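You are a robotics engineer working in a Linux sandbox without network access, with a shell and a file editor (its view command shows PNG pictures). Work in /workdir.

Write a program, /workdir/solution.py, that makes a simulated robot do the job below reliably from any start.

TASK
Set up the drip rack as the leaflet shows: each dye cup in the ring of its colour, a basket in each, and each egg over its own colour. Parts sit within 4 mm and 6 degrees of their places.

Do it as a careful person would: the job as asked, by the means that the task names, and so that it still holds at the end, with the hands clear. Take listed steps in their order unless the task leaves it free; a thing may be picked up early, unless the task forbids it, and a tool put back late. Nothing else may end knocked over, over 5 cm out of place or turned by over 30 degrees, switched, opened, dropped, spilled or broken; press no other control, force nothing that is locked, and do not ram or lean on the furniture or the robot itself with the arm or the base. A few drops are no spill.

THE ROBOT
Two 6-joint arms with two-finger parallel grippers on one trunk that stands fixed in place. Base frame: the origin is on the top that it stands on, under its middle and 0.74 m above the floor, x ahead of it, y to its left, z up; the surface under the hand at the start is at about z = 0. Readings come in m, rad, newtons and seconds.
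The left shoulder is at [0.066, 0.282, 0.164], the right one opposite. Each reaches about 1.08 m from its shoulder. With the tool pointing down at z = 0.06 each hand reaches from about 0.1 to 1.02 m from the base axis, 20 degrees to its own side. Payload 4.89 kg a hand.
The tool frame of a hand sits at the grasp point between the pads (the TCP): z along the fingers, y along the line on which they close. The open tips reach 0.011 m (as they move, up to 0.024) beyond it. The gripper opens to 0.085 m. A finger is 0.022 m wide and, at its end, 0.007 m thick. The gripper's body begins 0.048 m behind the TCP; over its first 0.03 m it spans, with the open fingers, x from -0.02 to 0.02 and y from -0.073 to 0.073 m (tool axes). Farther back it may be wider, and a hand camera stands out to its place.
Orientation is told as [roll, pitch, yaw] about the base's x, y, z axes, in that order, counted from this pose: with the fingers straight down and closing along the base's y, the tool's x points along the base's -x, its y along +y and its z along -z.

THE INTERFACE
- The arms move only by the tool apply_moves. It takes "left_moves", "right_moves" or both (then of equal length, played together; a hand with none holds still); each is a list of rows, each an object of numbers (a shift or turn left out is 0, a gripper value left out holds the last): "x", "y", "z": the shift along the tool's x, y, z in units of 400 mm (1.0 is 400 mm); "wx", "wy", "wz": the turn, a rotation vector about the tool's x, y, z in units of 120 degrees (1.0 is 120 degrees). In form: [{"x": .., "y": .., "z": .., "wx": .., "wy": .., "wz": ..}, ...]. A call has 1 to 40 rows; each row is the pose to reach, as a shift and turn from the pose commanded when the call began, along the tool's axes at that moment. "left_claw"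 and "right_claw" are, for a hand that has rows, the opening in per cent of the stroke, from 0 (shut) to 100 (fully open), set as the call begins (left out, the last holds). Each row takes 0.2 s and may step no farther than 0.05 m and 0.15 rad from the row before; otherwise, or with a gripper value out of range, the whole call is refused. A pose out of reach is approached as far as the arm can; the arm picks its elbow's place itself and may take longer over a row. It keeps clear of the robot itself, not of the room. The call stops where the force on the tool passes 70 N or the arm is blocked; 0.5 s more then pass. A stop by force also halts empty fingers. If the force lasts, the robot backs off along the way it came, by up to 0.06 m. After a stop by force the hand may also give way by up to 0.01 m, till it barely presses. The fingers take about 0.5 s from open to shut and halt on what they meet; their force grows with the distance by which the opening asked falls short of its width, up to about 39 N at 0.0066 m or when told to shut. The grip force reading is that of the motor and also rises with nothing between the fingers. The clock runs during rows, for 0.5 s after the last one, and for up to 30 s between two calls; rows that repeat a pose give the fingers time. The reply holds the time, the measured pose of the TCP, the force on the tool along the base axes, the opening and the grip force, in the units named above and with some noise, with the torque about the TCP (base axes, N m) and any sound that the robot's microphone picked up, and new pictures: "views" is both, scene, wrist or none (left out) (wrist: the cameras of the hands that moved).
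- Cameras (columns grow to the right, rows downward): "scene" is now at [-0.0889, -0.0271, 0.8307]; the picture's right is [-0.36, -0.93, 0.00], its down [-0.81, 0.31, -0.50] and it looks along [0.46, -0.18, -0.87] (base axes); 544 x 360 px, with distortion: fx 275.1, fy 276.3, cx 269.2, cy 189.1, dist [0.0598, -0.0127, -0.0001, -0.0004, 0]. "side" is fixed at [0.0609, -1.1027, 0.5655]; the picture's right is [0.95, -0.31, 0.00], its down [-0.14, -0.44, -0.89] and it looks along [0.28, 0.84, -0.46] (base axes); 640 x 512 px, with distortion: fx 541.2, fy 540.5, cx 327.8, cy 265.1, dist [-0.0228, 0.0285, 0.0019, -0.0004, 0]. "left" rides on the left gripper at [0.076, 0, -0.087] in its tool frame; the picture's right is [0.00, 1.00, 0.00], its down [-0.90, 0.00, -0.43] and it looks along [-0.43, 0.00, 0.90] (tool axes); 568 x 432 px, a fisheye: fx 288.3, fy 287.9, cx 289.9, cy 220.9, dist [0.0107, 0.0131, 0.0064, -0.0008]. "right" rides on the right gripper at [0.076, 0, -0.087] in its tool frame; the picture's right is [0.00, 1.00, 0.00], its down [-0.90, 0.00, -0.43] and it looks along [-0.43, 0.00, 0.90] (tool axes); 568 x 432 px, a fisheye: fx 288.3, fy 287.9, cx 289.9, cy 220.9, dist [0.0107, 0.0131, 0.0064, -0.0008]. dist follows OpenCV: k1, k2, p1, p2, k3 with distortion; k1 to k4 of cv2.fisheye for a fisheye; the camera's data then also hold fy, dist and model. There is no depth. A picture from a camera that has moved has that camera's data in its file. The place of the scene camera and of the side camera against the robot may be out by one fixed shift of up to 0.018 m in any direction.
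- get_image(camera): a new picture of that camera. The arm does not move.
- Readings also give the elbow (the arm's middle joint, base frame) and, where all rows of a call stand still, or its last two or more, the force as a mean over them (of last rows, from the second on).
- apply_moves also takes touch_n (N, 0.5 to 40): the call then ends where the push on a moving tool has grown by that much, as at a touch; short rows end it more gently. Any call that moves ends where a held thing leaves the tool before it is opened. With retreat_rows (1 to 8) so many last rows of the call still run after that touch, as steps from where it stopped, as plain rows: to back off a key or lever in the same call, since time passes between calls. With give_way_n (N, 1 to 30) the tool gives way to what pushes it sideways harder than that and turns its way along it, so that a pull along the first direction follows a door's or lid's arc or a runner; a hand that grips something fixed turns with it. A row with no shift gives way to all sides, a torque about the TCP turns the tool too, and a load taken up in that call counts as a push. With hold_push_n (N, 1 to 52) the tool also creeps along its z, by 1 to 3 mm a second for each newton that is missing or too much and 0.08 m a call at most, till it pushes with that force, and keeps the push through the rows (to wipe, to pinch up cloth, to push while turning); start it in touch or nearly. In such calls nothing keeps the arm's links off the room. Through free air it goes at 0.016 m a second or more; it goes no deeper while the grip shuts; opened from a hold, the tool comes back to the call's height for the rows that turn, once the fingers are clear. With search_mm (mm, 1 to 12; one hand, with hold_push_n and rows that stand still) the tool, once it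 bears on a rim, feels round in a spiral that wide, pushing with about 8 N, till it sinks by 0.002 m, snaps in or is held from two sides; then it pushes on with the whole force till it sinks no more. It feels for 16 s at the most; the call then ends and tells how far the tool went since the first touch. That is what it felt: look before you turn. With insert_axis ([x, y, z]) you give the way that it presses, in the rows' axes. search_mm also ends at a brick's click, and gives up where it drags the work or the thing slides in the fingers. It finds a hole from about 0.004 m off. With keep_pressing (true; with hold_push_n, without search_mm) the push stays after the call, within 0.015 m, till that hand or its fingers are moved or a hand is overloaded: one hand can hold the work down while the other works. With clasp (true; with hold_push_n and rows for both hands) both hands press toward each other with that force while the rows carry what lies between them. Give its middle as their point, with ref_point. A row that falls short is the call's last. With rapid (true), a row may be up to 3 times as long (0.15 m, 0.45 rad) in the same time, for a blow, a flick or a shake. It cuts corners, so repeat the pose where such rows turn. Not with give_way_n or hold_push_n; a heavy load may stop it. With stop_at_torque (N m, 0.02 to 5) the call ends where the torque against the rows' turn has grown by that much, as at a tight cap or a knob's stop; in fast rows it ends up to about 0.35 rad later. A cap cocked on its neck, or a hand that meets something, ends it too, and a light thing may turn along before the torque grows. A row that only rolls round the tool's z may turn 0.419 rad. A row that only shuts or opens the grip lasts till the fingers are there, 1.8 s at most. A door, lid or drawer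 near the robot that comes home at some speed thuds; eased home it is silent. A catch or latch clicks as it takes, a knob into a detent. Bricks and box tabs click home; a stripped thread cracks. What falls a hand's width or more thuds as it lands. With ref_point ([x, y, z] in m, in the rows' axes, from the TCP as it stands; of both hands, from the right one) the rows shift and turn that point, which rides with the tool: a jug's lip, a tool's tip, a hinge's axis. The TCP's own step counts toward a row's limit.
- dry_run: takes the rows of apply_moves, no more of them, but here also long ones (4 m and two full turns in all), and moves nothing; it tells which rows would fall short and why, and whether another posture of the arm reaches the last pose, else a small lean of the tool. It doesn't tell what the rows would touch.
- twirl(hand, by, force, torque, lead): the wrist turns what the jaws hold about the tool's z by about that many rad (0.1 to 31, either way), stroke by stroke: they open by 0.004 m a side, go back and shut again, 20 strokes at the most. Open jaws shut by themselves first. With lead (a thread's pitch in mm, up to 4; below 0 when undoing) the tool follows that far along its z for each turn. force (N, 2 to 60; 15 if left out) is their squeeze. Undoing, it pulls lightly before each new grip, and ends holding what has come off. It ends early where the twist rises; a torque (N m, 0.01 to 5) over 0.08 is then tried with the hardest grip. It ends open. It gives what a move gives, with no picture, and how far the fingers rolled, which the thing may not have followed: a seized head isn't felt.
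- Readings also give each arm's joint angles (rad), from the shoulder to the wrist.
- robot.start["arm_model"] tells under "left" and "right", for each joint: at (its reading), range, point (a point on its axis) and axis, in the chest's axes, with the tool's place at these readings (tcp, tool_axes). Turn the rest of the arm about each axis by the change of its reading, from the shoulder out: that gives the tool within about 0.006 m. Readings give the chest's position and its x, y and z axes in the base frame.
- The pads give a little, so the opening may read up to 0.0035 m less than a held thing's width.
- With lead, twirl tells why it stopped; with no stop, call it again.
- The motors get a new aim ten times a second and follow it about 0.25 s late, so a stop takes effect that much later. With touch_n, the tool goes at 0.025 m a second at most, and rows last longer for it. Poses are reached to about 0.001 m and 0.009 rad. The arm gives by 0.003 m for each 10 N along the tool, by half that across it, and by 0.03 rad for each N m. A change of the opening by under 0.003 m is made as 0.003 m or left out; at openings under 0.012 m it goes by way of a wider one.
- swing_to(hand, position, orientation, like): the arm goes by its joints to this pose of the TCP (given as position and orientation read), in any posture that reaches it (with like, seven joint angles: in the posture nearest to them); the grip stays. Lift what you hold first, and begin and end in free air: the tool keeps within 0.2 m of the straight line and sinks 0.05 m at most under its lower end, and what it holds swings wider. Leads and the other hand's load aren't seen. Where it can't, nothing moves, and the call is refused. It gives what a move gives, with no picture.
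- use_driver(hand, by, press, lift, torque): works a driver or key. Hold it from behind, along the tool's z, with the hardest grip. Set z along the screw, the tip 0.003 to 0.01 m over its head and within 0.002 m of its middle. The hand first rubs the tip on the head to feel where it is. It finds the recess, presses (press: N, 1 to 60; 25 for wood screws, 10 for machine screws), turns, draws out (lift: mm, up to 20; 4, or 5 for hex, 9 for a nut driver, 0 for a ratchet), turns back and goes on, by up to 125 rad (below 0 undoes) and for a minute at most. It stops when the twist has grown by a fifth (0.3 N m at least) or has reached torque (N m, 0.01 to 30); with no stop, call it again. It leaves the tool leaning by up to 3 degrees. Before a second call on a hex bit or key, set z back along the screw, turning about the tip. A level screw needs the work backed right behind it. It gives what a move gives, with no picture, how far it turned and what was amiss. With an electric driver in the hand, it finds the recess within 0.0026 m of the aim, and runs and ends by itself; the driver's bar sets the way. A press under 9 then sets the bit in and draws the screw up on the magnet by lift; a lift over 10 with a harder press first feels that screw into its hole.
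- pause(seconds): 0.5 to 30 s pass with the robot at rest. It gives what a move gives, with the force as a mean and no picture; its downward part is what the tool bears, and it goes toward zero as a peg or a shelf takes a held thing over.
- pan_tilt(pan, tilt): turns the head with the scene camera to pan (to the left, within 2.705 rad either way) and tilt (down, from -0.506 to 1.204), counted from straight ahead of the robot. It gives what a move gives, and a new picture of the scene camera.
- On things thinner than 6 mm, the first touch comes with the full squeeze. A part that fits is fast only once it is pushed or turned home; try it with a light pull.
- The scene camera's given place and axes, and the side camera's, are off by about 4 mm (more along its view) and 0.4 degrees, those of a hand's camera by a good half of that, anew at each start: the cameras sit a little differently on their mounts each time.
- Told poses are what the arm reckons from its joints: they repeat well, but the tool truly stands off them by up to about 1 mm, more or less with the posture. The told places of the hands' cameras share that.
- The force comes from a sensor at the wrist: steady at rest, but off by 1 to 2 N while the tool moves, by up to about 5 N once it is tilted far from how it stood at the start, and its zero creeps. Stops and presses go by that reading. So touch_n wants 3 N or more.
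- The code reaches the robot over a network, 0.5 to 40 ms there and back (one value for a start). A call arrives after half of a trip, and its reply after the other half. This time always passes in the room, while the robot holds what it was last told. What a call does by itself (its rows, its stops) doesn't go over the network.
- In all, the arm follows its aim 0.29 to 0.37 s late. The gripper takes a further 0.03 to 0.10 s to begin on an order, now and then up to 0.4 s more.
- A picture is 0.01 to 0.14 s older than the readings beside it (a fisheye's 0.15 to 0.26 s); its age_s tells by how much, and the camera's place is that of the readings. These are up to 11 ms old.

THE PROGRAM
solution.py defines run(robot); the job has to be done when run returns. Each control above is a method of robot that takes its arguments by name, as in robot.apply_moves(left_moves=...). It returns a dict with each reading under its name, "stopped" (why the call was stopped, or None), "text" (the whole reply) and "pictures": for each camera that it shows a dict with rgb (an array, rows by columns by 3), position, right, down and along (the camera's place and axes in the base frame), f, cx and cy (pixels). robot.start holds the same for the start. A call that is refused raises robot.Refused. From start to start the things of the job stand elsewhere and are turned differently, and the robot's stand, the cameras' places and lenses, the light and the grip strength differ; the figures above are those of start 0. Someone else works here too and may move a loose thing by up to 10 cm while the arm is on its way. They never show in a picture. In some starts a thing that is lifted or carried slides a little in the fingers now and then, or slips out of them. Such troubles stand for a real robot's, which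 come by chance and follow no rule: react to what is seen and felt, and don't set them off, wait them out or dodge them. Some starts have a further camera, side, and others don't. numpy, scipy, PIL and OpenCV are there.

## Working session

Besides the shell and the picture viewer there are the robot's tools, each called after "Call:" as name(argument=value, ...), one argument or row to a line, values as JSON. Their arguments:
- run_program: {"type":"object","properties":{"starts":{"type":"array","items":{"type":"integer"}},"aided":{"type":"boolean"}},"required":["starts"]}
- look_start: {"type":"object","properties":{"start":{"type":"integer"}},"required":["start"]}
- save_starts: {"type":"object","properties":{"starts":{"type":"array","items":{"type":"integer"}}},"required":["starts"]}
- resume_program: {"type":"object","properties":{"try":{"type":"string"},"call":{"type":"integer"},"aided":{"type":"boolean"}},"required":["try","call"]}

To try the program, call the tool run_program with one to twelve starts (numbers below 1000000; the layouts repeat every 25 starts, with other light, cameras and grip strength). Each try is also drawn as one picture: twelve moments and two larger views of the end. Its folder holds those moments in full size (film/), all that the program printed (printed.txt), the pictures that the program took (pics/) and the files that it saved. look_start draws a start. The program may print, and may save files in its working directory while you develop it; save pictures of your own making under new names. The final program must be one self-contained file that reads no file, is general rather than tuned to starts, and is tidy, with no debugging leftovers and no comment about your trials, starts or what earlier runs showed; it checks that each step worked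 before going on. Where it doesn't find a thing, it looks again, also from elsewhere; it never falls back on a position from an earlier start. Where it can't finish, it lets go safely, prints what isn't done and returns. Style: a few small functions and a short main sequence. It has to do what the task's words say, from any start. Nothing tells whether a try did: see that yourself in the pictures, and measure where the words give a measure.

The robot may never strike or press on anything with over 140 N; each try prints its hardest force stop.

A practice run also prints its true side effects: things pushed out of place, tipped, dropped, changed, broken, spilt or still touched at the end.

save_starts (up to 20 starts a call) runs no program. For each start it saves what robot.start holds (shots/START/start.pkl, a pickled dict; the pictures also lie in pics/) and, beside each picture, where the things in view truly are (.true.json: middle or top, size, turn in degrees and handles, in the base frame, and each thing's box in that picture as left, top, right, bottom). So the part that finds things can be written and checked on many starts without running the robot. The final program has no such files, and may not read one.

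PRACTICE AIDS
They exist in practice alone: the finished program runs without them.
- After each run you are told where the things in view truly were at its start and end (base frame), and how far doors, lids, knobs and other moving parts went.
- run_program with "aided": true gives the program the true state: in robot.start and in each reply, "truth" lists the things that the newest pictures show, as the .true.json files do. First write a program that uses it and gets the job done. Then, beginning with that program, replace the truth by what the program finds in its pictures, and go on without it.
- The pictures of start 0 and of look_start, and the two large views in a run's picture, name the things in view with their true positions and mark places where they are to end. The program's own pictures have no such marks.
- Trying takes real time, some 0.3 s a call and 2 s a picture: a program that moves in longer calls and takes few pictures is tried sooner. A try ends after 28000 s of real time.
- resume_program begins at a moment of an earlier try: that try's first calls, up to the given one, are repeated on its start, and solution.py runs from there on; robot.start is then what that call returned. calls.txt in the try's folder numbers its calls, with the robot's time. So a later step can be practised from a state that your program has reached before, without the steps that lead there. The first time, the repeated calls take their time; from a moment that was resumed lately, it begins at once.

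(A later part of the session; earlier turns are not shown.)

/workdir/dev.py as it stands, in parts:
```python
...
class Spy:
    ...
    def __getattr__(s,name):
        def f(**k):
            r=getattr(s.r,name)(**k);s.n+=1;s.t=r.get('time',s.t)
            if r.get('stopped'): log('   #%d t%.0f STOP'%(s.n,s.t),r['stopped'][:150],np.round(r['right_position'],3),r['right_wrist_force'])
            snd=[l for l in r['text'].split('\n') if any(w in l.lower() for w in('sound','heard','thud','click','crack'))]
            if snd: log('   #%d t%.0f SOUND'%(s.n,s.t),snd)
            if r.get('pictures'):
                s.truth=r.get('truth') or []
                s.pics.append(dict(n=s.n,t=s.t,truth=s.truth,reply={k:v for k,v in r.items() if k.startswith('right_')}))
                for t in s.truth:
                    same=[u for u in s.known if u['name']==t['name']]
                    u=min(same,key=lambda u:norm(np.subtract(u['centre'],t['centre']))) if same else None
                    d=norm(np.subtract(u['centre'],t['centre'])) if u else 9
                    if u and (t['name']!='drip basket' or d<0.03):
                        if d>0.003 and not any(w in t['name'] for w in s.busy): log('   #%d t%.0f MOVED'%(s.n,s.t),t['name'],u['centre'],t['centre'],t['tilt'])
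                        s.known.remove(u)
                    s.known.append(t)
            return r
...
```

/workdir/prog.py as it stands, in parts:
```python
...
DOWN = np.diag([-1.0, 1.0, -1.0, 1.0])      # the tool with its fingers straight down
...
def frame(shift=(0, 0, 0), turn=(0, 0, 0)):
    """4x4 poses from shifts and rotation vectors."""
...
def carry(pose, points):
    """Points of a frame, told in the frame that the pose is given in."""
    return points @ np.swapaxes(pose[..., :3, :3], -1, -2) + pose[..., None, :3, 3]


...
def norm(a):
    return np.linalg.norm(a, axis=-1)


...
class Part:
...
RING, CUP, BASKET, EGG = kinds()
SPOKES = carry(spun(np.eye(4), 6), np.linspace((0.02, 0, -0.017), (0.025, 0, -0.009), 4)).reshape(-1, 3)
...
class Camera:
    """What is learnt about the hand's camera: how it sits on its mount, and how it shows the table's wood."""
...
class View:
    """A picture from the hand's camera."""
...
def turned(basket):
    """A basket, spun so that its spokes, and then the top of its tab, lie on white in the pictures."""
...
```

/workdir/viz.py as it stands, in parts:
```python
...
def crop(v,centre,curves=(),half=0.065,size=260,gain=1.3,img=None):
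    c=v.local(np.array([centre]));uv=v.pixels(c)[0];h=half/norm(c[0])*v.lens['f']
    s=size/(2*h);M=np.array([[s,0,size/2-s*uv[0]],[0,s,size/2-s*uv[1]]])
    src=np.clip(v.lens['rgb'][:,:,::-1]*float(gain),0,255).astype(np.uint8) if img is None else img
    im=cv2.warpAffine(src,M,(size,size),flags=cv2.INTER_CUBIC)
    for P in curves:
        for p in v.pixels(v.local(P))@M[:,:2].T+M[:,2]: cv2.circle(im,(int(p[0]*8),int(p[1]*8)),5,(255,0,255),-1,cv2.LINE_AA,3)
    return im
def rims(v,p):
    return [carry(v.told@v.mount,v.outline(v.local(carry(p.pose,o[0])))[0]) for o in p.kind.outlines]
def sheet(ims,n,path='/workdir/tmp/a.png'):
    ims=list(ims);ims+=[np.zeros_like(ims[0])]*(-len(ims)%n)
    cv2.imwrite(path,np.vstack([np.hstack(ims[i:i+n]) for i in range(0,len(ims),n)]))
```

```bash
cd /workdir && cat runs/010_start0/log.txt | cut -c1-220
```

```text
   #17 t29 MOVED leaflet [0.591, -0.244, 0.133] [0.586, -0.92, 0.133] 0
   #28 t49 MOVED leaflet [0.586, -0.92, 0.133] [0.591, -0.244, 0.133] 0
#42 survey 166s rack 0.94: rc0.69 yc0.82 gc0.69 bc0.79 re0.94 ye0.78 ge0.85 be0.93 wb0.81 wb0.77 wb0.76 wb0.74
#42 t76 plan green cup at [0.163 0.007 0.037] -> green [ 0.417 -0.251  0.055] cost 0.0 grip (0.0675, 0, 0) lean 0
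  #44 locate green cup m0.78 err [-0.3 -1.5 -0.5] tilt 0.0/0 
  #46 locate green cup m0.62 err [-0.8 -1.4 -0.5] tilt 0.0/0 
  #50 load green cup m0.52 err [ 1.4 -2.5 -2. ] tilt 1.2/0  | held err [ 0.2 -0.4 -0.2] tilt 0.3/0 gap 67.3 F18
  #52 load green cup m0.55 err [ 1.7 -1.9 -1.2] tilt 1.1/0  | held err [ 0.5 -0.6  0.1] tilt 0.3/0 gap 67.3 F17
  aim 0.0 drop 1
  #54 load green cup m0.59 err [-0.1 -0.8 -0.5] tilt 1.2/1  | held err [-0.1  0.5 -0.1] tilt 0.4/1 gap 67.3 F17
  #56 load green cup m0.52 err [-0.  -1.2 -0.5] tilt 0.6/0  | held err [-0.  -0.   0.2] tilt 0.4/0 gap 67.3 F18
  #59 load green cup m0.51 err [-0.1 -0.5 -0.3] tilt 2.6/0  | held err [ 0.5  0.5 -0.2] tilt 0.2/0 gap 67.3 F18
  #63 locate green cup m0.62 err [-0.4 -1.9 -0.5] tilt 0.0/0 
#63 t127 plan red cup at [0.383 0.048 0.037] -> red [ 0.417 -0.075  0.055] cost 0.3 grip (0.0675, -15, 0) lean 15
  #65 locate red cup m0.85 err [ 0.5 -0.9 -0.5] tilt 0.0/0 
  #67 locate red cup m0.76 err [ 0.5 -1.2 -0.5] tilt 0.0/0 
  #71 load red cup m0.76 err [ 0.7 -0.7 -2.2] tilt 0.3/0  | held err [-0.3 -1.5  0. ] tilt 0.4/0 gap 66.8 F18
  #73 load red cup m0.73 err [ 0.4 -1.7 -0.1] tilt 0.2/0  | held err [-0.1 -1.6 -0.2] tilt 0.4/0 gap 66.8 F17
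  aim 0.2 drop 1
  #75 load red cup m0.55 err [ 0.  -0.6  0.5] tilt 1.0/1  | held err [-1.2  0.1  0.7] tilt 0.3/1 gap 66.8 F17
  #77 load red cup m0.60 err [-0.1 -1.1  0.5] tilt 0.4/1  | held err [-2.1  0.   0.3] tilt 0.3/1 gap 66.8 F18
  #80 load red cup m0.36 err [-0.5 -1.1 -0.3] tilt 0.3/1  | held err [-1.6 -0.1 -0.1] tilt 0.5/1 gap 66.8 F18
  #84 locate red cup m0.69 err [ 0.5 -0.8 -0.5] tilt 0.0/0 
#84 t163 plan blue cup at [0.519 0.118 0.037] -> blue [ 0.417 -0.339  0.055] cost 0.3 grip (0.0675, -15, 0) lean 15
  #86 locate blue cup m0.69 err [ 0.  -1.1 -0.5] tilt 0.0/0 
  #88 locate blue cup m0.51 err [ 0.2 -1.  -0.5] tilt 0.0/0 
  #92 load blue cup m0.36 err [-1.8 -6.2 -4.5] tilt 3.0/0  | held err [ 0.3 -1.1 -0.4] tilt 0.2/0 gap 67.3 F17
  #94 load blue cup m0.35 err [ 0.1 -1.4  0.4] tilt 0.3/0  | held err [-0.5 -1.3  0. ] tilt 0.2/0 gap 67.3 F17
  aim 0.2 drop 1
  #97 load blue cup m0.44 err [-0.4 -1.1  0.4] tilt 0.9/0  | held err [0.2 0.3 0.4] tilt 0.1/0 gap 67.3 F17
  #99 load blue cup m0.37 err [-0.5 -1.2 -0. ] tilt 0.4/0  | held err [ 0.1  0.5 -0.2] tilt 0.1/0 gap 67.3 F17
  #102 load blue cup m0.36 err [ 4.1  0.4 -2.4] tilt 7.5/0  | held err [ 0.3 -0.  -0.4] tilt 0.1/0 gap 67.3 F17
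  #106 locate blue cup m0.67 err [ 0.6 -0.6 -0.5] tilt 0.0/0 
#106 t203 plan yellow cup at [0.222 0.133 0.038] -> yellow [ 0.417 -0.163  0.055] cost 0.4 grip (0.0675, -15, 0) lean 15
  #108 locate yellow cup m0.90 err [ 0.6 -1.5 -0.5] tilt 0.0/0 
  #110 locate yellow cup m0.84 err [ 0.8 -1.5 -0.5] tilt 0.0/0 
  #114 load yellow cup m0.67 err [ 0.7 -0.5 -2. ] tilt 1.1/0  | held err [ 1.5 -0.1  0.4] tilt 0.2/0 gap 67.3 F17
  #116 load yellow cup m0.69 err [-0.9 -0.8 -1.9] tilt 1.2/0  | held err [ 1.1 -0.4  1.2] tilt 0.1/0 gap 67.3 F17
  aim 0.3 drop 3
  #118 load yellow cup m0.59 err [-0.2 -1.1  0.2] tilt 0.6/0  | held err [-1.  -0.7  0.9] tilt 0.1/0 gap 67.3 F17
  #120 load yellow cup m0.61 err [-0.2 -0.3  0.4] tilt 0.3/0  | held err [-1.3 -0.2  1.4] tilt 0.1/0 gap 67.3 F17
  #123 load yellow cup m0.33 err [-0.8 -1.6 -0.2] tilt 0.7/0  | held err [-1.2 -1.   0.7] tilt 0.2/0 gap 67.3 F17
  #127 locate yellow cup m0.70 err [ 0.8 -1.3 -0.5] tilt 0.0/0 
#127 t242 plan white basket at [ 0.347 -0.504  0.022] -> red [ 0.417 -0.075  0.096] cost 9.9 grip (0.003, -30, 270) lean 30
  #129 locate white basket m0.68 err [ 0.3 -2.  -0.5] tilt 0.0/0 dyaw -0.2 
  #131 locate white basket m0.62 err [ 0.1 -2.7 -0.5] tilt 0.0/0 dyaw -4.9 
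  #135 load white basket m0.54 err [-1.5 -4.5 -0.5] tilt 0.6/0 dyaw -0.2  | held err [-1.4 -6.2  0.1] tilt 0.1/0 dyaw -0.1 gap 3.2 F34
  #137 load white basket m0.50 err [-2.2 -4.7 -0.5] tilt 1.2/0 dyaw 0.2  | held err [-1.8 -5.9  0.2] tilt 0.2/0 dyaw 0.1 gap 3.2 F33
  aim 8.2 drop 1
  #139 load white basket m0.51 err [-1.2 -3.8 -0.1] tilt 3.2/3 dyaw -1.9  | held err [-1.1 -5.7  4.9] tilt 0.3/3 dyaw 0.0 gap 2.7 F34
  #141 load white basket m0.47 err [-1.  -6.2  0.4] tilt 1.0/3 dyaw -2.0  | held err [-0.7 -5.3  5.5] tilt 0.4/3 dyaw -0.1 gap 2.7 F33
   #143 t283 STOP stopped in row 8 (right hand): the force on the tool changed by as much as was asked; the commanded pose now lies on the row's line, as far along as t [ 0.452 -0.069  0.139] [0.3, 1.3, 1.6]
  #143 MISHAP something is in the way stopped in row 8 (right hand): the force on the tool changed by as much as was asked; the commanded pose now lies on the row's line, as far along as the tool got
   #158 t308 MOVED leaflet [0.591, -0.244, 0.133] [0.586, -0.92, 0.133] 0
   #169 t328 MOVED leaflet [0.586, -0.92, 0.133] [0.591, -0.244, 0.133] 0
#175 survey 94s rack 0.94: gc0.00 rc0.00 bc0.00 yc0.00 re0.93 ye0.78 ge0.82 be0.95 wb0.81 wb0.79 wb0.76
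#175 t337 plan white basket at [ 0.202 -0.423  0.022] -> red [ 0.417 -0.075  0.096] cost 18.2 grip (0.003, -45, 270) lean 45
  #178 locate white basket m0.68 err [-1.1 -0.1 -0.5] tilt 0.0/0 dyaw -4.9 
  #180 locate white basket m0.46 err [-1.2  0.8 -0.5] tilt 0.0/0 dyaw -11.4 
  #184 load white basket m0.48 err [-1.4  1.5 -0.5] tilt 0.9/0 dyaw -0.8  | held err [-5.7  4.8 -1.1] tilt 0.2/0 dyaw -0.1 gap 2.7 F34
  #186 load white basket m0.15 err [-12.4  10.4   0.4] tilt 2.3/24 dyaw 3.7  | held err [-11.3  10.3   0.8] tilt 1.9/24 dyaw 2.5 gap 4.7 F36
  aim 16.6 drop 1
  #186 MISHAP no free way None
   #187 t384 SOUND ['heard: thud']
   #192 t394 MOVED green egg [0.41, -0.594, 0.021] [0.412, -0.583, 0.021] 97
   #202 t408 MOVED leaflet [0.591, -0.244, 0.133] [0.586, -0.92, 0.133] 0
   #213 t428 MOVED leaflet [0.586, -0.92, 0.133] [0.591, -0.244, 0.133] 0
#219 survey 90s rack 0.94: gc0.00 rc0.00 bc0.00 yc0.00 re0.97 ye0.79 ge0.85 be0.95 wb0.81 wb0.78
#219 t438 plan white basket at [ 0.603 -0.528  0.022] -> red [ 0.417 -0.075  0.096] cost 27.3 grip (0.003, -30, 270) lean 30
   #222 t467 MOVED leaflet [0.591, -0.244, 0.133] [0.586, -0.92, 0.133] 0
  #222 locate white basket m0.73 err [ 1.6 -1.1 -0.5] tilt 0.0/0 dyaw -2.3 
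   #224 t469 MOVED leaflet [0.586, -0.92, 0.133] [0.591, -0.244, 0.133] 0
  #224 locate white basket m0.60 err [ 2.4 -1.2 -0.5] tilt 0.0/0 dyaw -1.7 
   #228 t475 MOVED leaflet [0.591, -0.244, 0.133] [0.592, -0.239, 0.133] 0
  #228 load white basket m0.61 err [ 0.2 -1.1  0.7] tilt 0.4/0 dyaw -0.2  | held err [ 3.  -0.5 -0.4] tilt 0.1/0 dyaw -0.2 gap 3.2 F34
   #230 t479 MOVED leaflet [0.592, -0.239, 0.133] [0.586, -0.92, 0.133] 0
  #230 load white basket m0.53 err [ 3.  -1.6 -0.6] tilt 1.2/0 dyaw -1.1  | held err [ 3.  -0.2  3.4] tilt 0.1/0 dyaw -0.2 gap 3.2 F33
  aim 17.1 drop 1
   #233 t487 MOVED leaflet [0.586, -0.92, 0.133] [0.592, -0.239, 0.133] 0
  #233 load white basket m0.49 err [-1.2 -3.5 -1.2] tilt 1.5/1 dyaw -0.4  | held err [-1.2 -2.3  2.8] tilt 0.1/1 dyaw -0.1 gap 3.2 F34
  #235 load white basket m0.50 err [-1.8 -3.8 -0.2] tilt 1.6/1 dyaw 0.0  | held err [-1.4 -2.4  3.5] tilt 0.1/1 dyaw -0.1 gap 3.2 F33
   #237 t492 STOP stopped in row 4 (right hand): the force on the tool changed by as much as was asked; the commanded pose now lies on the row's line, as far along as t [ 0.453 -0.068  0.161] [0.0, 1.0, 2.2]
  #237 MISHAP something is in the way stopped in row 4 (right hand): the force on the tool changed by as much as was asked; the commanded pose now lies on the row's line, as far along as the tool got
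   #252 t516 MOVED leaflet [0.592, -0.239, 0.133] [0.586, -0.92, 0.133] 0
   #263 t536 MOVED leaflet [0.586, -0.92, 0.133] [0.592, -0.239, 0.133] 0
#269 survey 93s rack 0.94: gc0.00 rc0.00 bc0.00 yc0.00 re0.95 ye0.78 ge0.83 be0.94 wb0.80
#269 t545 plan white basket at [ 0.186 -0.536  0.022] -> blue [ 0.43  -0.492  0.022] cost 27.1 grip (0.075, 30, 165) lean 30
  #271 locate white basket m0.74 err [-0.2 -1.8 -0.5] tilt 0.0/0 dyaw -0.6 
  #273 locate white basket m0.52 err [-0.2 -1.8 -0.5] tilt 0.0/0 dyaw -0.7 
  #277 load white basket m0.58 err [ 1.1 -1.1  1.9] tilt 3.3/1 dyaw -0.7  | held err [ 0.9 -0.2 -0.5] tilt 0.1/1 dyaw 0.5 gap 73.2 F17
  #279 load white basket m0.59 err [ 0.9 -0.5  1.8] tilt 3.3/1 dyaw -0.2  | held err [ 0.8  0.2 -0.6] tilt 0.1/1 dyaw 0.5 gap 73.2 F17
  aim 0.6 drop 1
  #282 load white basket m0.54 err [-0.2 -0.7  2.4] tilt 2.8/1 dyaw -0.3  | held err [-0.4  0.5  0.3] tilt 0.2/1 dyaw 1.0 gap 73.2 F17
  #284 load white basket m0.57 err [ 0.1 -1.   1.5] tilt 3.2/1 dyaw 0.1  | held err [-0.1  0.3 -0.4] tilt 0.1/1 dyaw 1.0 gap 73.2 F18
  #287 load white basket m0.57 err [ 0.4 -0.6  2.4] tilt 3.3/1 dyaw -0.0  | held err [0.3 0.5 0.2] tilt 0.1/1 dyaw 1.0 gap 73.2 F17
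  #291 locate white basket m0.74 err [ 0.9 -1.6 -0.5] tilt 0.0/0 dyaw -0.4 
#291 t601 plan white basket at [ 0.431 -0.494  0.022] -> blue [ 0.417 -0.339  0.096] cost 19.0 grip (0.003, 0, 90) lean 0
  #293 locate white basket m0.74 err [ 0.5 -1.6 -0.5] tilt 0.0/0 dyaw -1.7 
  #295 locate white basket m0.63 err [ 0.4 -1.3 -0.5] tilt 0.0/0 dyaw 4.6 
  #299 load white basket m0.75 err [ 0.8 -1.   1.6] tilt 1.2/0 dyaw -0.1  | held err [0.3 2.9 0.1] tilt 0.1/0 dyaw -0.1 gap 2.7 F34
  #301 load white basket m0.69 err [ 0.3 -1.2  0.8] tilt 0.8/0 dyaw -0.3  | held err [ 0.1  2.3 -0.1] tilt 0.2/0 dyaw -0.1 gap 2.7 F34
  aim 19.0 drop 1
  #303 load white basket m0.72 err [ 0.1 -0.9  1.1] tilt 0.5/1 dyaw -0.1  | held err [-1.5  2.7  0.2] tilt 0.3/1 dyaw -0.1 gap 2.7 F34
  #305 load white basket m0.73 err [ 0.2 -0.6  1.6] tilt 0.3/1 dyaw -0.2  | held err [-1.3  2.9  0.8] tilt 0.3/1 dyaw -0.1 gap 2.7 F33
   #307 t632 STOP stopped in row 9 (right hand): the force on the tool changed by as much as was asked; the commanded pose now lies on the row's line, as far along as t [ 0.452 -0.339  0.135] [-0.2, 0.8, 0.9]
  #307 MISHAP something is in the way stopped in row 9 (right hand): the force on the tool changed by as much as was asked; the commanded pose now lies on the row's line, as far along as the tool got
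   #323 t661 MOVED leaflet [0.592, -0.239, 0.133] [0.586, -0.92, 0.133] 0
   #334 t681 MOVED leaflet [0.586, -0.92, 0.133] [0.592, -0.239, 0.133] 0
#340 survey 91s rack 0.94: gc0.00 rc0.00 bc0.00 yc0.00 re0.96 ye0.80 ge0.84 be0.95
#340 t690 plan blue egg at [ 0.28  -0.002  0.021] -> blue [ 0.417 -0.339  0.1  ] cost 2.8 grip (0.0425, -60, 0) lean 30
   #342 t706 MOVED drip basket [0.414, -0.072, 0.117] [0.418, -0.073, 0.1] 0
   #342 t706 MOVED drip basket [0.418, -0.073, 0.1] [0.414, -0.072, 0.117] 23
  #342 locate blue egg m0.98 err [ 0.3 -1.5  0.5] tilt 90.0/90 dyaw 0.2 
   #344 t709 MOVED drip basket [0.414, -0.072, 0.117] [0.418, -0.073, 0.1] 0
   #344 t709 MOVED drip basket [0.418, -0.073, 0.1] [0.414, -0.072, 0.117] 23
  #344 locate blue egg m0.93 err [ 0.2 -1.4  0.5] tilt 90.0/90 dyaw -0.6 
   #348 t715 MOVED drip basket [0.414, -0.072, 0.117] [0.418, -0.073, 0.1] 0
   #348 t715 MOVED drip basket [0.418, -0.073, 0.1] [0.414, -0.072, 0.117] 23
  #348 load blue egg m0.73 err [ 1.1 -2.2 -0. ] tilt 90.9/90 dyaw -0.0  | held err [ 0.5 -1.4  0.4] tilt 90.1/90 dyaw 1.4 gap 42.0 F11
   #350 t718 MOVED drip basket [0.414, -0.072, 0.117] [0.418, -0.073, 0.1] 0
   #350 t718 MOVED drip basket [0.418, -0.073, 0.1] [0.414, -0.072, 0.117] 23
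  #350 load blue egg m0.76 err [ 0.1 -1.2  0.5] tilt 89.9/90 dyaw 1.7  | held err [-0.5 -0.7  0.1] tilt 90.1/90 dyaw 1.5 gap 42.0 F11
  aim 2.7 drop 5
   #352 t724 MOVED drip basket [0.414, -0.072, 0.117] [0.418, -0.073, 0.1] 0
   #352 t724 MOVED drip basket [0.418, -0.073, 0.1] [0.414, -0.072, 0.117] 23
  #352 load blue egg m0.83 err [ 0.3 -0.6  0.6] tilt 0.7/0  | held err [-0.1  0.3 -0.8] tilt 0.2/0 gap 42.0 F11
   #354 t727 MOVED drip basket [0.414, -0.072, 0.117] [0.418, -0.073, 0.1] 0
   #354 t727 MOVED drip basket [0.418, -0.073, 0.1] [0.414, -0.072, 0.117] 23
  #354 load blue egg m0.78 err [ 0.3 -1.   0.5] tilt 1.2/0  | held err [-0.1 -0.3 -1. ] tilt 0.2/0 gap 42.0 F11
   #357 t732 MOVED drip basket [0.414, -0.072, 0.117] [0.418, -0.073, 0.1] 0
   #357 t732 MOVED drip basket [0.418, -0.073, 0.1] [0.414, -0.072, 0.117] 23
  #357 load blue egg m0.47 err [-0.  -0.8  0.4] tilt 0.7/1  | held err [-0.3 -0.4 -1.3] tilt 0.3/1 gap 42.0 F11
   #361 t738 MOVED drip basket [0.414, -0.072, 0.117] [0.418, -0.073, 0.1] 0
   #361 t738 MOVED drip basket [0.418, -0.073, 0.1] [0.414, -0.072, 0.117] 23
  #361 locate blue egg m0.55 err [0.6 1.2 0.5] tilt 0.0/11 
#361 t738 plan red egg at [ 0.179 -0.101  0.021] -> red [ 0.417 -0.075  0.1  ] cost 3.5 grip (0.0425, -60, 0) lean 30
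   #363 t746 MOVED drip basket [0.414, -0.072, 0.117] [0.418, -0.073, 0.1] 0
   #363 t746 MOVED drip basket [0.418, -0.073, 0.1] [0.414, -0.072, 0.117] 23
  #363 locate red egg m0.98 err [-0.3 -1.1  0.5] tilt 90.0/90 dyaw 0.5 
   #365 t749 MOVED drip basket [0.414, -0.072, 0.117] [0.418, -0.073, 0.1] 0
   #365 t749 MOVED drip basket [0.418, -0.073, 0.1] [0.414, -0.072, 0.117] 23
  #365 locate red egg m0.95 err [-0.2 -1.   0.5] tilt 90.0/90 dyaw 1.0 
   #369 t754 MOVED drip basket [0.414, -0.072, 0.117] [0.418, -0.073, 0.1] 0
   #369 t754 MOVED drip basket [0.418, -0.073, 0.1] [0.414, -0.072, 0.117] 23
  #369 load red egg m0.89 err [-0.1 -1.9  1.2] tilt 88.7/90 dyaw -1.7  | held err [-0.8 -1.1  0.4] tilt 90.0/90 dyaw -0.0 gap 42.0 F11
   #371 t758 MOVED drip basket [0.414, -0.072, 0.117] [0.418, -0.073, 0.1] 0
   #371 t758 MOVED drip basket [0.418, -0.073, 0.1] [0.414, -0.072, 0.117] 23
  #371 load red egg m0.96 err [ 0.1 -1.7  0.9] tilt 88.9/90 dyaw 0.4  | held err [-0.7 -1.2 -0. ] tilt 90.0/90 dyaw -0.1 gap 42.0 F12
  aim 2.8 drop 5
   #373 t765 MOVED drip basket [0.414, -0.072, 0.117] [0.418, -0.073, 0.1] 0
   #373 t765 MOVED drip basket [0.418, -0.073, 0.1] [0.414, -0.072, 0.117] 23
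  #373 load red egg m0.82 err [ 0.7 -0.9  0.4] tilt 1.2/0  | held err [ 0.6 -0.  -1. ] tilt 0.3/0 gap 42.0 F12
   #375 t768 MOVED drip basket [0.414, -0.072, 0.117] [0.419, -0.073, 0.101] 2
   #375 t768 MOVED drip basket [0.419, -0.073, 0.101] [0.418, -0.073, 0.118] 23
  #375 load red egg m0.81 err [-0.1 -0.5  1.2] tilt 0.5/0  | held err [ 0.   0.1 -0.8] tilt 0.2/0 gap 42.0 F11
   #377 t770 STOP stopped in row 6 (right hand): the force on the tool changed by as much as was asked; the commanded pose now lies on the row's line, as far along as t [ 0.412 -0.065  0.142] [-0.2, 1.5, -0.2]
  #377 MISHAP something is in the way stopped in row 6 (right hand): the force on the tool changed by as much as was asked; the commanded pose now lies on the row's line, as far along as the tool got
   #382 t779 MOVED drip basket [0.418, -0.073, 0.118] [0.419, -0.074, 0.1] 0
   #382 t779 MOVED drip basket [0.419, -0.074, 0.1] [0.415, -0.074, 0.117] 24
< truncated lines 161-176 >
   #399 t808 MOVED drip basket [0.419, -0.074, 0.1] [0.415, -0.074, 0.117] 24
   #401 t811 MOVED drip basket [0.415, -0.074, 0.117] [0.419, -0.074, 0.1] 0
   #401 t811 MOVED drip basket [0.419, -0.074, 0.1] [0.415, -0.074, 0.117] 24
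   #403 t814 MOVED drip basket [0.415, -0.074, 0.117] [0.419, -0.074, 0.1] 0
   #403 t814 MOVED drip basket [0.419, -0.074, 0.1] [0.415, -0.074, 0.117] 24
   #403 t814 MOVED leaflet [0.586, -0.92, 0.133] [0.592, -0.239, 0.133] 0
   #405 t817 MOVED drip basket [0.415, -0.074, 0.117] [0.419, -0.074, 0.1] 0
   #405 t817 MOVED drip basket [0.419, -0.074, 0.1] [0.415, -0.074, 0.117] 24
   #407 t820 MOVED drip basket [0.415, -0.074, 0.117] [0.419, -0.074, 0.1] 0
   #407 t820 MOVED drip basket [0.419, -0.074, 0.1] [0.415, -0.074, 0.117] 24
   #409 t823 MOVED drip basket [0.415, -0.074, 0.117] [0.419, -0.074, 0.1] 0
   #409 t823 MOVED drip basket [0.419, -0.074, 0.1] [0.415, -0.074, 0.117] 24
#409 survey 90s rack 0.94: gc0.00 rc0.00 bc0.00 yc0.00 be0.00 ye0.78 ge0.86
#409 t823 plan yellow egg at [0.39  0.15  0.021] -> yellow [0.19  0.062 0.022] cost 12.7 grip (0.0425, 135, 0) lean 45
   #412 t844 MOVED drip basket [0.415, -0.074, 0.117] [0.419, -0.074, 0.1] 0
   #412 t844 MOVED drip basket [0.419, -0.074, 0.1] [0.415, -0.074, 0.117] 24
  #412 locate yellow egg m0.93 err [ 0.2 -0.4  0.5] tilt 90.0/90 dyaw -0.1 
   #414 t846 MOVED drip basket [0.415, -0.074, 0.117] [0.419, -0.074, 0.1] 0
   #414 t846 MOVED drip basket [0.419, -0.074, 0.1] [0.415, -0.074, 0.117] 24
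  #414 locate yellow egg m0.93 err [-0.2 -0.4  0.5] tilt 90.0/90 dyaw 0.0 
   #418 t852 MOVED drip basket [0.415, -0.074, 0.117] [0.419, -0.074, 0.1] 0
   #418 t852 MOVED drip basket [0.419, -0.074, 0.1] [0.415, -0.074, 0.117] 24
  #418 load yellow egg m0.87 err [ 0.2 -0.5  1.9] tilt 88.2/90 dyaw -3.7  | held err [ 0.5 -0.9 -0.1] tilt 89.9/90 dyaw -3.6 gap 42.0 F11
   #420 t855 MOVED drip basket [0.415, -0.074, 0.117] [0.419, -0.074, 0.1] 0
   #420 t855 MOVED drip basket [0.419, -0.074, 0.1] [0.415, -0.074, 0.117] 24
  #420 load yellow egg m0.87 err [ 0.2 -0.7  2. ] tilt 90.0/89 dyaw 10.7  | held err [ 0.4 -0.2 -0. ] tilt 90.3/89 dyaw 10.3 gap 42.0 F10
  aim 1.3 drop 1
   #422 t860 MOVED drip basket [0.415, -0.074, 0.117] [0.419, -0.074, 0.1] 0
   #422 t860 MOVED drip basket [0.419, -0.074, 0.1] [0.415, -0.074, 0.117] 24
  #422 load yellow egg m0.94 err [ 0.7 -0.9  1.4] tilt 88.5/89 dyaw 15.8  | held err [ 0.1 -0.8 -0.4] tilt 89.8/89 dyaw 15.9 gap 42.0 F10
   #424 t863 MOVED drip basket [0.415, -0.074, 0.117] [0.419, -0.074, 0.1] 0
   #424 t863 MOVED drip basket [0.419, -0.074, 0.1] [0.415, -0.074, 0.117] 24
  #424 load yellow egg m0.89 err [-0.  -0.3  1. ] tilt 87.6/89 dyaw 16.0  | held err [-0.3  0.1 -0.5] tilt 89.8/89 dyaw 15.9 gap 42.0 F10
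   #427 t868 MOVED drip basket [0.415, -0.074, 0.117] [0.419, -0.074, 0.1] 0
   #427 t868 MOVED drip basket [0.419, -0.074, 0.1] [0.415, -0.074, 0.117] 24
  #427 load yellow egg m0.82 err [ 0.5 -0.3  1.2] tilt 89.8/89 dyaw 14.8  | held err [ 0.4 -0.2 -0.8] tilt 89.8/89 dyaw 15.0 gap 42.0 F10
   #431 t873 MOVED drip basket [0.415, -0.074, 0.117] [0.419, -0.074, 0.1] 0
   #431 t873 MOVED drip basket [0.419, -0.074, 0.1] [0.415, -0.074, 0.117] 24
  #431 locate yellow egg m0.90 err [ 0.9 -0.6  0.5] tilt 90.0/90 dyaw -0.5 
#431 t873 plan yellow egg at [0.193 0.061 0.021] -> yellow [ 0.417 -0.163  0.1  ] cost 2.7 grip (0.0425, -45, 0) lean 45
   #434 t883 MOVED drip basket [0.415, -0.074, 0.117] [0.419, -0.074, 0.1] 0
   #434 t883 MOVED drip basket [0.419, -0.074, 0.1] [0.415, -0.074, 0.117] 24
  #434 locate yellow egg m0.90 err [ 0.9 -1.6  0.5] tilt 90.0/90 dyaw 0.1 
   #436 t886 MOVED drip basket [0.415, -0.074, 0.117] [0.419, -0.074, 0.1] 0
   #436 t886 MOVED drip basket [0.419, -0.074, 0.1] [0.415, -0.074, 0.117] 24
  #436 locate yellow egg m0.85 err [ 0.6 -1.1  0.5] tilt 90.0/90 dyaw 0.3 
   #440 t892 MOVED drip basket [0.415, -0.074, 0.117] [0.419, -0.074, 0.1] 0
   #440 t892 MOVED drip basket [0.419, -0.074, 0.1] [0.415, -0.074, 0.117] 24
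  #440 load yellow egg m0.91 err [ 0.5 -1.3  1.9] tilt 91.0/90 dyaw 2.2  | held err [ 0.1 -1.5  0.8] tilt 90.1/90 dyaw 2.6 gap 41.5 F10
   #442 t895 MOVED drip basket [0.415, -0.074, 0.117] [0.419, -0.074, 0.1] 0
   #442 t895 MOVED drip basket [0.419, -0.074, 0.1] [0.415, -0.074, 0.117] 24
  #442 load yellow egg m0.88 err [ 0.7 -1.4  1.2] tilt 90.0/90 dyaw 1.8  | held err [ 0.2 -1.4  0.8] tilt 90.1/90 dyaw 2.6 gap 41.5 F11
  aim 1.7 drop 5
   #444 t901 MOVED drip basket [0.415, -0.074, 0.117] [0.419, -0.074, 0.1] 0
   #444 t901 MOVED drip basket [0.419, -0.074, 0.1] [0.415, -0.074, 0.117] 24
  #444 load yellow egg m0.91 err [ 0.1 -1.2  1.3] tilt 0.8/1  | held err [-0.5 -0.2 -0.7] tilt 0.2/1 gap 41.5 F11
   #446 t904 MOVED drip basket [0.415, -0.074, 0.117] [0.419, -0.074, 0.1] 0
   #446 t904 MOVED drip basket [0.419, -0.074, 0.1] [0.415, -0.074, 0.117] 24
  #446 load yellow egg m0.72 err [-0.3 -0.9  0.9] tilt 0.3/1  | held err [-0.4  0.6 -1.1] tilt 0.2/1 gap 41.5 F10
   #449 t908 MOVED drip basket [0.415, -0.074, 0.117] [0.419, -0.074, 0.1] 0
   #449 t908 MOVED drip basket [0.419, -0.074, 0.1] [0.415, -0.074, 0.117] 24
  #449 load yellow egg m0.51 err [ 0.  -1.   0.8] tilt 2.4/1  | held err [-1.3  0.  -1. ] tilt 0.2/1 gap 41.5 F11
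   #453 t914 MOVED drip basket [0.415, -0.074, 0.117] [0.419, -0.074, 0.1] 0
   #453 t914 MOVED drip basket [0.419, -0.074, 0.1] [0.415, -0.074, 0.117] 24
  #453 locate yellow egg m0.21 err [-2.2 -7.2 51.5] tilt 0.0/20 
  #453 MISHAP the yellow egg has gone None
   #458 t922 MOVED drip basket [0.415, -0.074, 0.117] [0.419, -0.074, 0.1] 0
   #458 t922 MOVED drip basket [0.419, -0.074, 0.1] [0.415, -0.074, 0.117] 24
   #460 t925 MOVED drip basket [0.415, -0.074, 0.117] [0.419, -0.074, 0.1] 0
   #460 t925 MOVED drip basket [0.419, -0.074, 0.1] [0.415, -0.074, 0.117] 24
   #462 t928 MOVED drip basket [0.415, -0.074, 0.117] [0.419, -0.074, 0.1] 0
   #462 t928 MOVED drip basket [0.419, -0.074, 0.1] [0.415, -0.074, 0.117] 24
   #464 t931 MOVED drip basket [0.415, -0.074, 0.117] [0.419, -0.074, 0.1] 0
   #464 t931 MOVED drip basket [0.419, -0.074, 0.1] [0.415, -0.074, 0.117] 24
   #466 t934 MOVED drip basket [0.415, -0.074, 0.117] [0.419, -0.074, 0.1] 0
   #466 t934 MOVED drip basket [0.419, -0.074, 0.1] [0.415, -0.074, 0.117] 24
   #468 t937 MOVED drip basket [0.415, -0.074, 0.117] [0.419, -0.074, 0.1] 0
   #468 t937 MOVED drip basket [0.419, -0.074, 0.1] [0.415, -0.074, 0.117] 24
   #468 t937 MOVED leaflet [0.592, -0.239, 0.133] [0.586, -0.92, 0.133] 0
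   #470 t940 MOVED drip basket [0.415, -0.074, 0.117] [0.419, -0.074, 0.1] 0
   #470 t940 MOVED drip basket [0.419, -0.074, 0.1] [0.415, -0.074, 0.117] 24
   #473 t948 MOVED drip basket [0.415, -0.074, 0.117] [0.419, -0.074, 0.1] 0
   #473 t948 MOVED drip basket [0.419, -0.074, 0.1] [0.415, -0.074, 0.117] 24
   #475 t951 MOVED drip basket [0.415, -0.074, 0.117] [0.419, -0.074, 0.1] 0
   #475 t951 MOVED drip basket [0.419, -0.074, 0.1] [0.415, -0.074, 0.117] 24
   #477 t954 MOVED drip basket [0.415, -0.074, 0.117] [0.419, -0.074, 0.1] 0
   #477 t954 MOVED drip basket [0.419, -0.074, 0.1] [0.415, -0.074, 0.117] 24
   #479 t957 MOVED drip basket [0.415, -0.074, 0.117] [0.419, -0.074, 0.1] 0
   #479 t957 MOVED drip basket [0.419, -0.074, 0.1] [0.415, -0.074, 0.117] 24
   #479 t957 MOVED leaflet [0.586, -0.92, 0.133] [0.592, -0.239, 0.133] 0
   #481 t960 MOVED drip basket [0.415, -0.074, 0.117] [0.419, -0.074, 0.1] 0
   #481 t960 MOVED drip basket [0.419, -0.074, 0.1] [0.415, -0.074, 0.117] 24
   #483 t963 MOVED drip basket [0.415, -0.074, 0.117] [0.419, -0.074, 0.1] 0
   #483 t963 MOVED drip basket [0.419, -0.074, 0.1] [0.415, -0.074, 0.117] 24
   #485 t966 MOVED drip basket [0.415, -0.074, 0.117] [0.419, -0.074, 0.1] 0
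   #485 t966 MOVED drip basket [0.419, -0.074, 0.1] [0.415, -0.074, 0.117] 24
#485 survey 66s rack 0.94: gc0.00 rc0.00 bc0.00 yc0.00 be0.00 ye0.00 ge0.83
#485 t966 plan green egg at [ 0.413 -0.585  0.021] -> green [0.19  0.062 0.022] cost 20.3 grip (0.055, -60, 0) lean 30
   #487 t981 MOVED drip basket [0.415, -0.074, 0.117] [0.419, -0.074, 0.1] 0
   #487 t981 MOVED drip basket [0.419, -0.074, 0.1] [0.415, -0.074, 0.117] 24
  #487 locate green egg m0.91 err [ 0.3 -1.7  0.5] tilt 90.0/97 dyaw -9.9 
   #489 t983 MOVED drip basket [0.415, -0.074, 0.117] [0.419, -0.074, 0.1] 0
   #489 t983 MOVED drip basket [0.419, -0.074, 0.1] [0.415, -0.074, 0.117] 24
  #489 locate green egg m0.91 err [ 0.7 -1.6  0.5] tilt 90.0/97 dyaw -10.2 
   #493 t989 MOVED drip basket [0.415, -0.074, 0.117] [0.419, -0.074, 0.1] 0
   #493 t989 MOVED drip basket [0.419, -0.074, 0.1] [0.415, -0.074, 0.117] 24
  #493 load green egg m0.92 err [ 0.8 -0.9  1.4] tilt 91.4/97 dyaw -10.8  | held err [-0.1 -1.  -0. ] tilt 90.0/97 dyaw -11.4 gap 54.8 F14
   #495 t992 MOVED drip basket [0.415, -0.074, 0.117] [0.419, -0.074, 0.1] 0
   #495 t992 MOVED drip basket [0.419, -0.074, 0.1] [0.415, -0.074, 0.117] 24
  #495 load green egg m0.74 err [ 1.1 -2.   1.4] tilt 90.7/101 dyaw -16.6  | held err [ 0.  -1.5  1.2] tilt 90.0/101 dyaw -17.4 gap 54.8 F13
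  aim 0.0 drop 1
   #497 t999 MOVED drip basket [0.415, -0.074, 0.117] [0.419, -0.074, 0.1] 0
   #497 t999 MOVED drip basket [0.419, -0.074, 0.1] [0.415, -0.074, 0.117] 24
  #497 load green egg m0.93 err [ 0.2 -1.1  0.3] tilt 92.9/100 dyaw 13.9  | held err [-0.6  1.4 -0.1] tilt 89.9/100 dyaw 14.1 gap 54.8 F13
   #499 t1002 MOVED drip basket [0.415, -0.074, 0.117] [0.419, -0.074, 0.1] 0
   #499 t1002 MOVED drip basket [0.419, -0.074, 0.1] [0.415, -0.074, 0.117] 24
  #499 load green egg m0.85 err [ 0.4 -1.5  0.7] tilt 91.8/100 dyaw 15.9  | held err [-1.3  1.7  0.7] tilt 89.9/100 dyaw 14.1 gap 54.8 F14
   #502 t1006 MOVED drip basket [0.415, -0.074, 0.117] [0.419, -0.074, 0.1] 0
   #502 t1006 MOVED drip basket [0.419, -0.074, 0.1] [0.415, -0.074, 0.117] 24
  #502 load green egg m0.60 err [ 0.  -1.3 -0.8] tilt 90.8/100 dyaw 14.9  | held err [-0.9  1.9  0.3] tilt 90.0/100 dyaw 13.6 gap 54.8 F13
   #506 t1012 MOVED drip basket [0.415, -0.074, 0.117] [0.419, -0.074, 0.1] 0
   #506 t1012 MOVED drip basket [0.419, -0.074, 0.1] [0.415, -0.074, 0.117] 24
  #506 locate green egg m0.93 err [-0.1 -1.2  0.5] tilt 90.0/101 dyaw -40.8 
#506 t1012 plan green egg at [0.193 0.056 0.021] -> green [ 0.417 -0.251  0.1  ] cost 2.7 grip (0.0425, 45, 0) lean 45
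   #509 t1024 MOVED drip basket [0.415, -0.074, 0.117] [0.419, -0.074, 0.1] 0
   #509 t1024 MOVED drip basket [0.419, -0.074, 0.1] [0.415, -0.074, 0.117] 24
  #509 locate green egg m0.73 err [-1.1 -1.6  0.5] tilt 90.0/101 dyaw -42.7 
   #511 t1027 MOVED drip basket [0.415, -0.074, 0.117] [0.419, -0.074, 0.1] 0
   #511 t1027 MOVED drip basket [0.419, -0.074, 0.1] [0.415, -0.074, 0.117] 24
  #511 locate green egg m0.51 err [-0.2 -1.   0.5] tilt 90.0/101 dyaw 41.9 
   #515 t1032 MOVED drip basket [0.415, -0.074, 0.117] [0.419, -0.074, 0.1] 0
   #515 t1032 MOVED drip basket [0.419, -0.074, 0.1] [0.415, -0.074, 0.117] 24
  #515 load green egg m0.59 err [1.3 0.1 1.2] tilt 92.9/101 dyaw 42.2  | held err [-0.3  0.2  0.5] tilt 89.9/101 dyaw 40.7 gap 42.0 F11
   #517 t1036 MOVED drip basket [0.415, -0.074, 0.117] [0.419, -0.074, 0.1] 0
   #517 t1036 MOVED drip basket [0.419, -0.074, 0.1] [0.415, -0.074, 0.117] 24
  #517 load green egg m0.65 err [2.9 0.4 1.5] tilt 95.3/101 dyaw -45.0  | held err [-0.2 -0.6  1.1] tilt 89.8/101 dyaw 40.8 gap 42.0 F11
  aim 1.7 drop 5
   #519 t1042 MOVED drip basket [0.415, -0.074, 0.117] [0.419, -0.074, 0.1] 0
   #519 t1042 MOVED drip basket [0.419, -0.074, 0.1] [0.415, -0.074, 0.117] 24
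  #519 load green egg m0.71 err [ 0.2 -1.7  1.9] tilt 9.0/12  | held err [-1.1 -0.4 -0.5] tilt 0.4/12 gap 42.0 F12
   #521 t1045 MOVED drip basket [0.415, -0.074, 0.117] [0.419, -0.074, 0.1] 0
   #521 t1045 MOVED drip basket [0.419, -0.074, 0.1] [0.415, -0.074, 0.117] 24
  #521 load green egg m0.41 err [-1.   0.6  9.1] tilt 8.3/12  | held err [-0.7  0.2 -0.4] tilt 0.2/12 gap 42.0 F11
   #524 t1049 MOVED drip basket [0.415, -0.074, 0.117] [0.419, -0.074, 0.1] 0
   #524 t1049 MOVED drip basket [0.419, -0.074, 0.1] [0.415, -0.074, 0.117] 24
  #524 load green egg m0.61 err [ 0.4 -0.3  3.9] tilt 4.7/12  | held err [-1.   0.5  0.3] tilt 0.1/12 gap 42.0 F11
   #528 t1055 MOVED drip basket [0.415, -0.074, 0.117] [0.419, -0.074, 0.1] 0
   #528 t1055 MOVED drip basket [0.419, -0.074, 0.1] [0.415, -0.074, 0.117] 24
  #528 locate green egg m0.34 err [ 5.8 -4.4 51.5] tilt 0.0/24 
  #528 MISHAP the green egg has gone None
   #534 t1068 MOVED drip basket [0.415, -0.074, 0.117] [0.419, -0.074, 0.1] 0
   #534 t1068 MOVED drip basket [0.419, -0.074, 0.1] [0.415, -0.074, 0.117] 24
   #536 t1071 MOVED drip basket [0.415, -0.074, 0.117] [0.419, -0.074, 0.1] 0
   #536 t1071 MOVED drip basket [0.419, -0.074, 0.1] [0.415, -0.074, 0.117] 24
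   #538 t1074 MOVED drip basket [0.415, -0.074, 0.117] [0.419, -0.074, 0.1] 0
   #538 t1074 MOVED drip basket [0.419, -0.074, 0.1] [0.415, -0.074, 0.117] 24
   #540 t1077 MOVED drip basket [0.415, -0.074, 0.117] [0.419, -0.074, 0.1] 0
   #540 t1077 MOVED drip basket [0.419, -0.074, 0.1] [0.415, -0.074, 0.117] 24
   #542 t1080 MOVED drip basket [0.415, -0.074, 0.117] [0.419, -0.074, 0.1] 0
   #542 t1080 MOVED drip basket [0.419, -0.074, 0.1] [0.415, -0.074, 0.117] 24
   #544 t1083 MOVED drip basket [0.415, -0.074, 0.117] [0.419, -0.074, 0.1] 0
   #544 t1083 MOVED drip basket [0.419, -0.074, 0.1] [0.415, -0.074, 0.117] 24
   #544 t1083 MOVED leaflet [0.592, -0.239, 0.133] [0.586, -0.92, 0.133] 0
   #546 t1086 MOVED drip basket [0.415, -0.074, 0.117] [0.419, -0.074, 0.1] 0
   #546 t1086 MOVED drip basket [0.419, -0.074, 0.1] [0.415, -0.074, 0.117] 24
   #549 t1094 MOVED drip basket [0.415, -0.074, 0.117] [0.419, -0.074, 0.1] 0
   #549 t1094 MOVED drip basket [0.419, -0.074, 0.1] [0.415, -0.074, 0.117] 24
   #551 t1097 MOVED drip basket [0.415, -0.074, 0.117] [0.419, -0.074, 0.1] 0
   #551 t1097 MOVED drip basket [0.419, -0.074, 0.1] [0.415, -0.074, 0.117] 24
   #553 t1100 MOVED drip basket [0.415, -0.074, 0.117] [0.419, -0.074, 0.1] 0
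   #553 t1100 MOVED drip basket [0.419, -0.074, 0.1] [0.415, -0.074, 0.117] 24
   #555 t1103 MOVED drip basket [0.415, -0.074, 0.117] [0.419, -0.074, 0.1] 0
   #555 t1103 MOVED drip basket [0.419, -0.074, 0.1] [0.415, -0.074, 0.117] 24
   #555 t1103 MOVED leaflet [0.586, -0.92, 0.133] [0.592, -0.239, 0.133] 0
   #557 t1106 MOVED drip basket [0.415, -0.074, 0.117] [0.419, -0.074, 0.1] 0
   #557 t1106 MOVED drip basket [0.419, -0.074, 0.1] [0.415, -0.074, 0.117] 24
   #559 t1109 MOVED drip basket [0.415, -0.074, 0.117] [0.419, -0.074, 0.1] 0
   #559 t1109 MOVED drip basket [0.419, -0.074, 0.1] [0.415, -0.074, 0.117] 24
   #561 t1112 MOVED drip basket [0.415, -0.074, 0.117] [0.419, -0.074, 0.1] 0
   #561 t1112 MOVED drip basket [0.419, -0.074, 0.1] [0.415, -0.074, 0.117] 24
#561 survey 94s rack 0.94: gc0.00 rc0.00 bc0.00 yc0.00 be0.00 ye0.00 ge0.00
```

View /workdir/runs/010_start0/film.png

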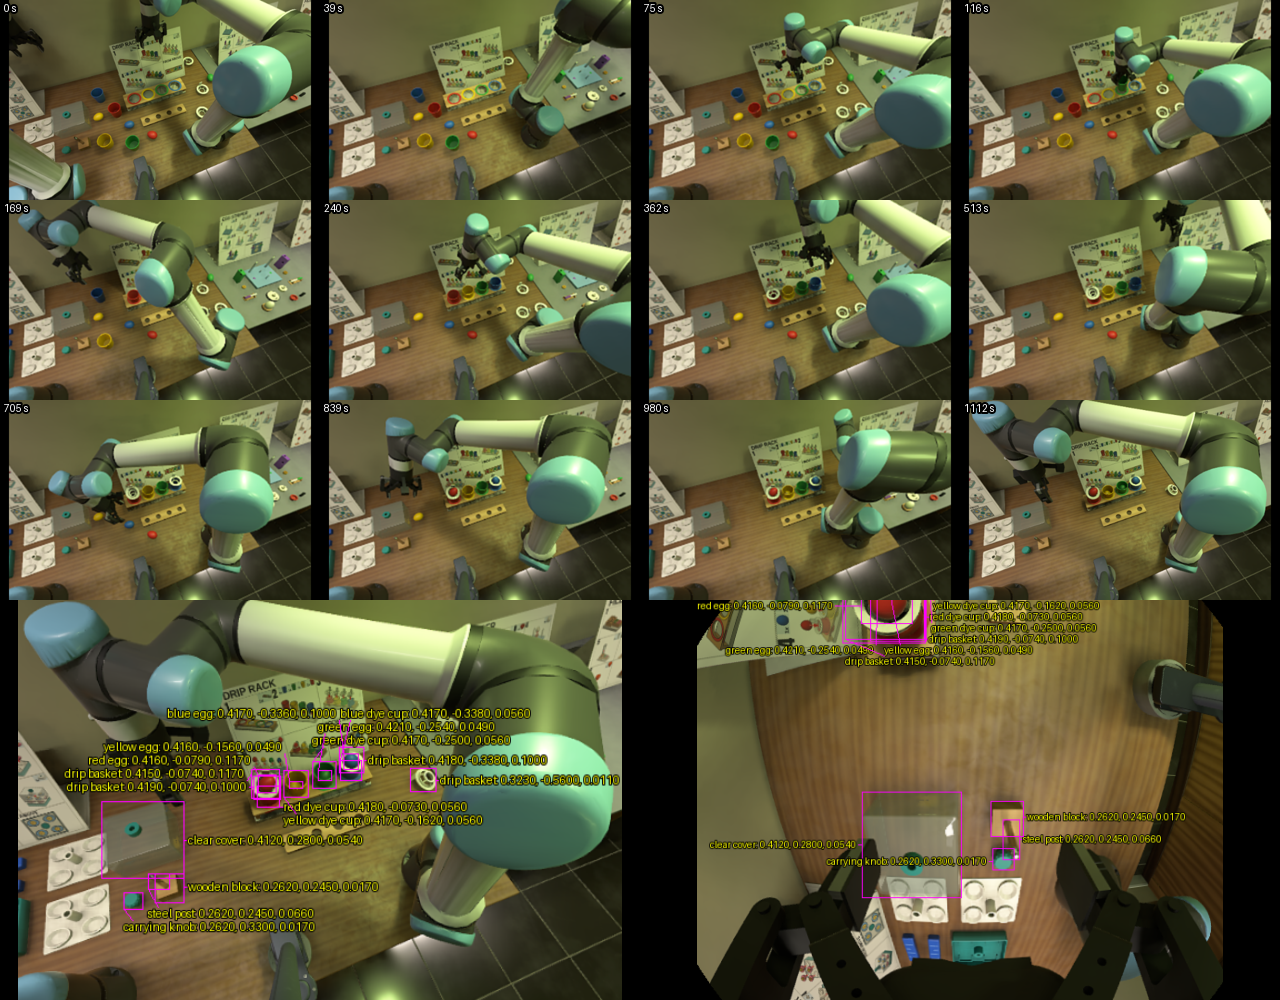

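```bash
cd /workdir
ls runs/010_start0/pics | sed -n '9,14p;$p'; cat > rl.py <<'E'
from prog import *
import pickle,json,glob,os
from PIL import Image
class Run:
    def __init__(s,name):
        s.dir=glob.glob('/workdir/runs/'+name)[0];s.L=pickle.load(open(s.dir+'/log.pkl','rb'));s.P={p['n']:p for p in s.L['pics']}
        s.cam=Camera();s.cam.mount[:]=s.L['mount'];s.files=sorted(glob.glob(s.dir+'/pics/*_right.png'),key=lambda f:int(os.path.basename(f).split('_')[0]))[1:]
        s.idx={p['n']:i for i,p in enumerate(s.L['pics'])};s.cache={}
        s.view(s.L['pics'][3]['n'])
    def tool(s,n):
        r=s.P[n]['reply'];return frame(r['right_position'],Rotation.from_euler('xyz',r['right_orientation']).as_rotvec())@DOWN
    def view(s,n):
        if n not in s.cache:
            f=s.files[s.idx[n]];pic=json.load(open(f[:-3]+'json'));pic['rgb']=np.array(Image.open(f).convert('RGB'))
            s.cache[n]=View(s.cam,pic,s.tool(n),s.P[n]['reply']['right_finger_gap'])
        return s.cache[n]
    def truth(s,n,name,near=None):
        c=[t for t in s.P[n]['truth'] if t['name']==name]
        return min(c,key=lambda t:0 if near is None else norm(np.subtract(t['centre'],near))) if c else None
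    def notes(s,what=None,kind=None):
        for n,p in s.P.items():
            for w,k,col,pose,load,floor in p.get('notes',[]):
                if what in(None,w) and kind in(None,k): yield n,Part({'cup':CUP,'egg':EGG,'basket':BASKET}[k],col,pose,floor=floor),load
E
cat > t12.py <<'E'
from rl import *;from viz import *
r=Run('010_start0');print(len(r.files),len(r.P));ims=[]
for n,p,_ in r.notes('locate','basket'):
    v=r.view(n);t=r.truth(n,'drip basket',p.place)
    dy=lambda q:(np.degrees(np.arctan2(q.pose[1,0],q.pose[0,0]))-t['yaw']-90+180)%360-180
    q=turned(replace(p,views=[v]))
    print(n,'%.1f %.1f'%(dy(p),dy(q)))
    ims.append(crop(v,p.place,rims(v,p)+[carry(q.pose,SPOKES)],half=.055))
sheet(ims,4)
E
python3 t12.py
```

```text
009_right.json
009_right.png
011_right.json
011_right.png
014_right.json
014_right.png
615_right.png
224 224
129 -0.2 -0.2
131 -4.9 1.1
178 -4.9 1.1
180 -11.4 0.6
222 -2.3 119.7
224 -1.7 122.3
271 -0.6 -0.6
273 -0.7 -0.7
291 -0.4 -0.4
293 -1.7 0.3
295 4.6 60.6
```

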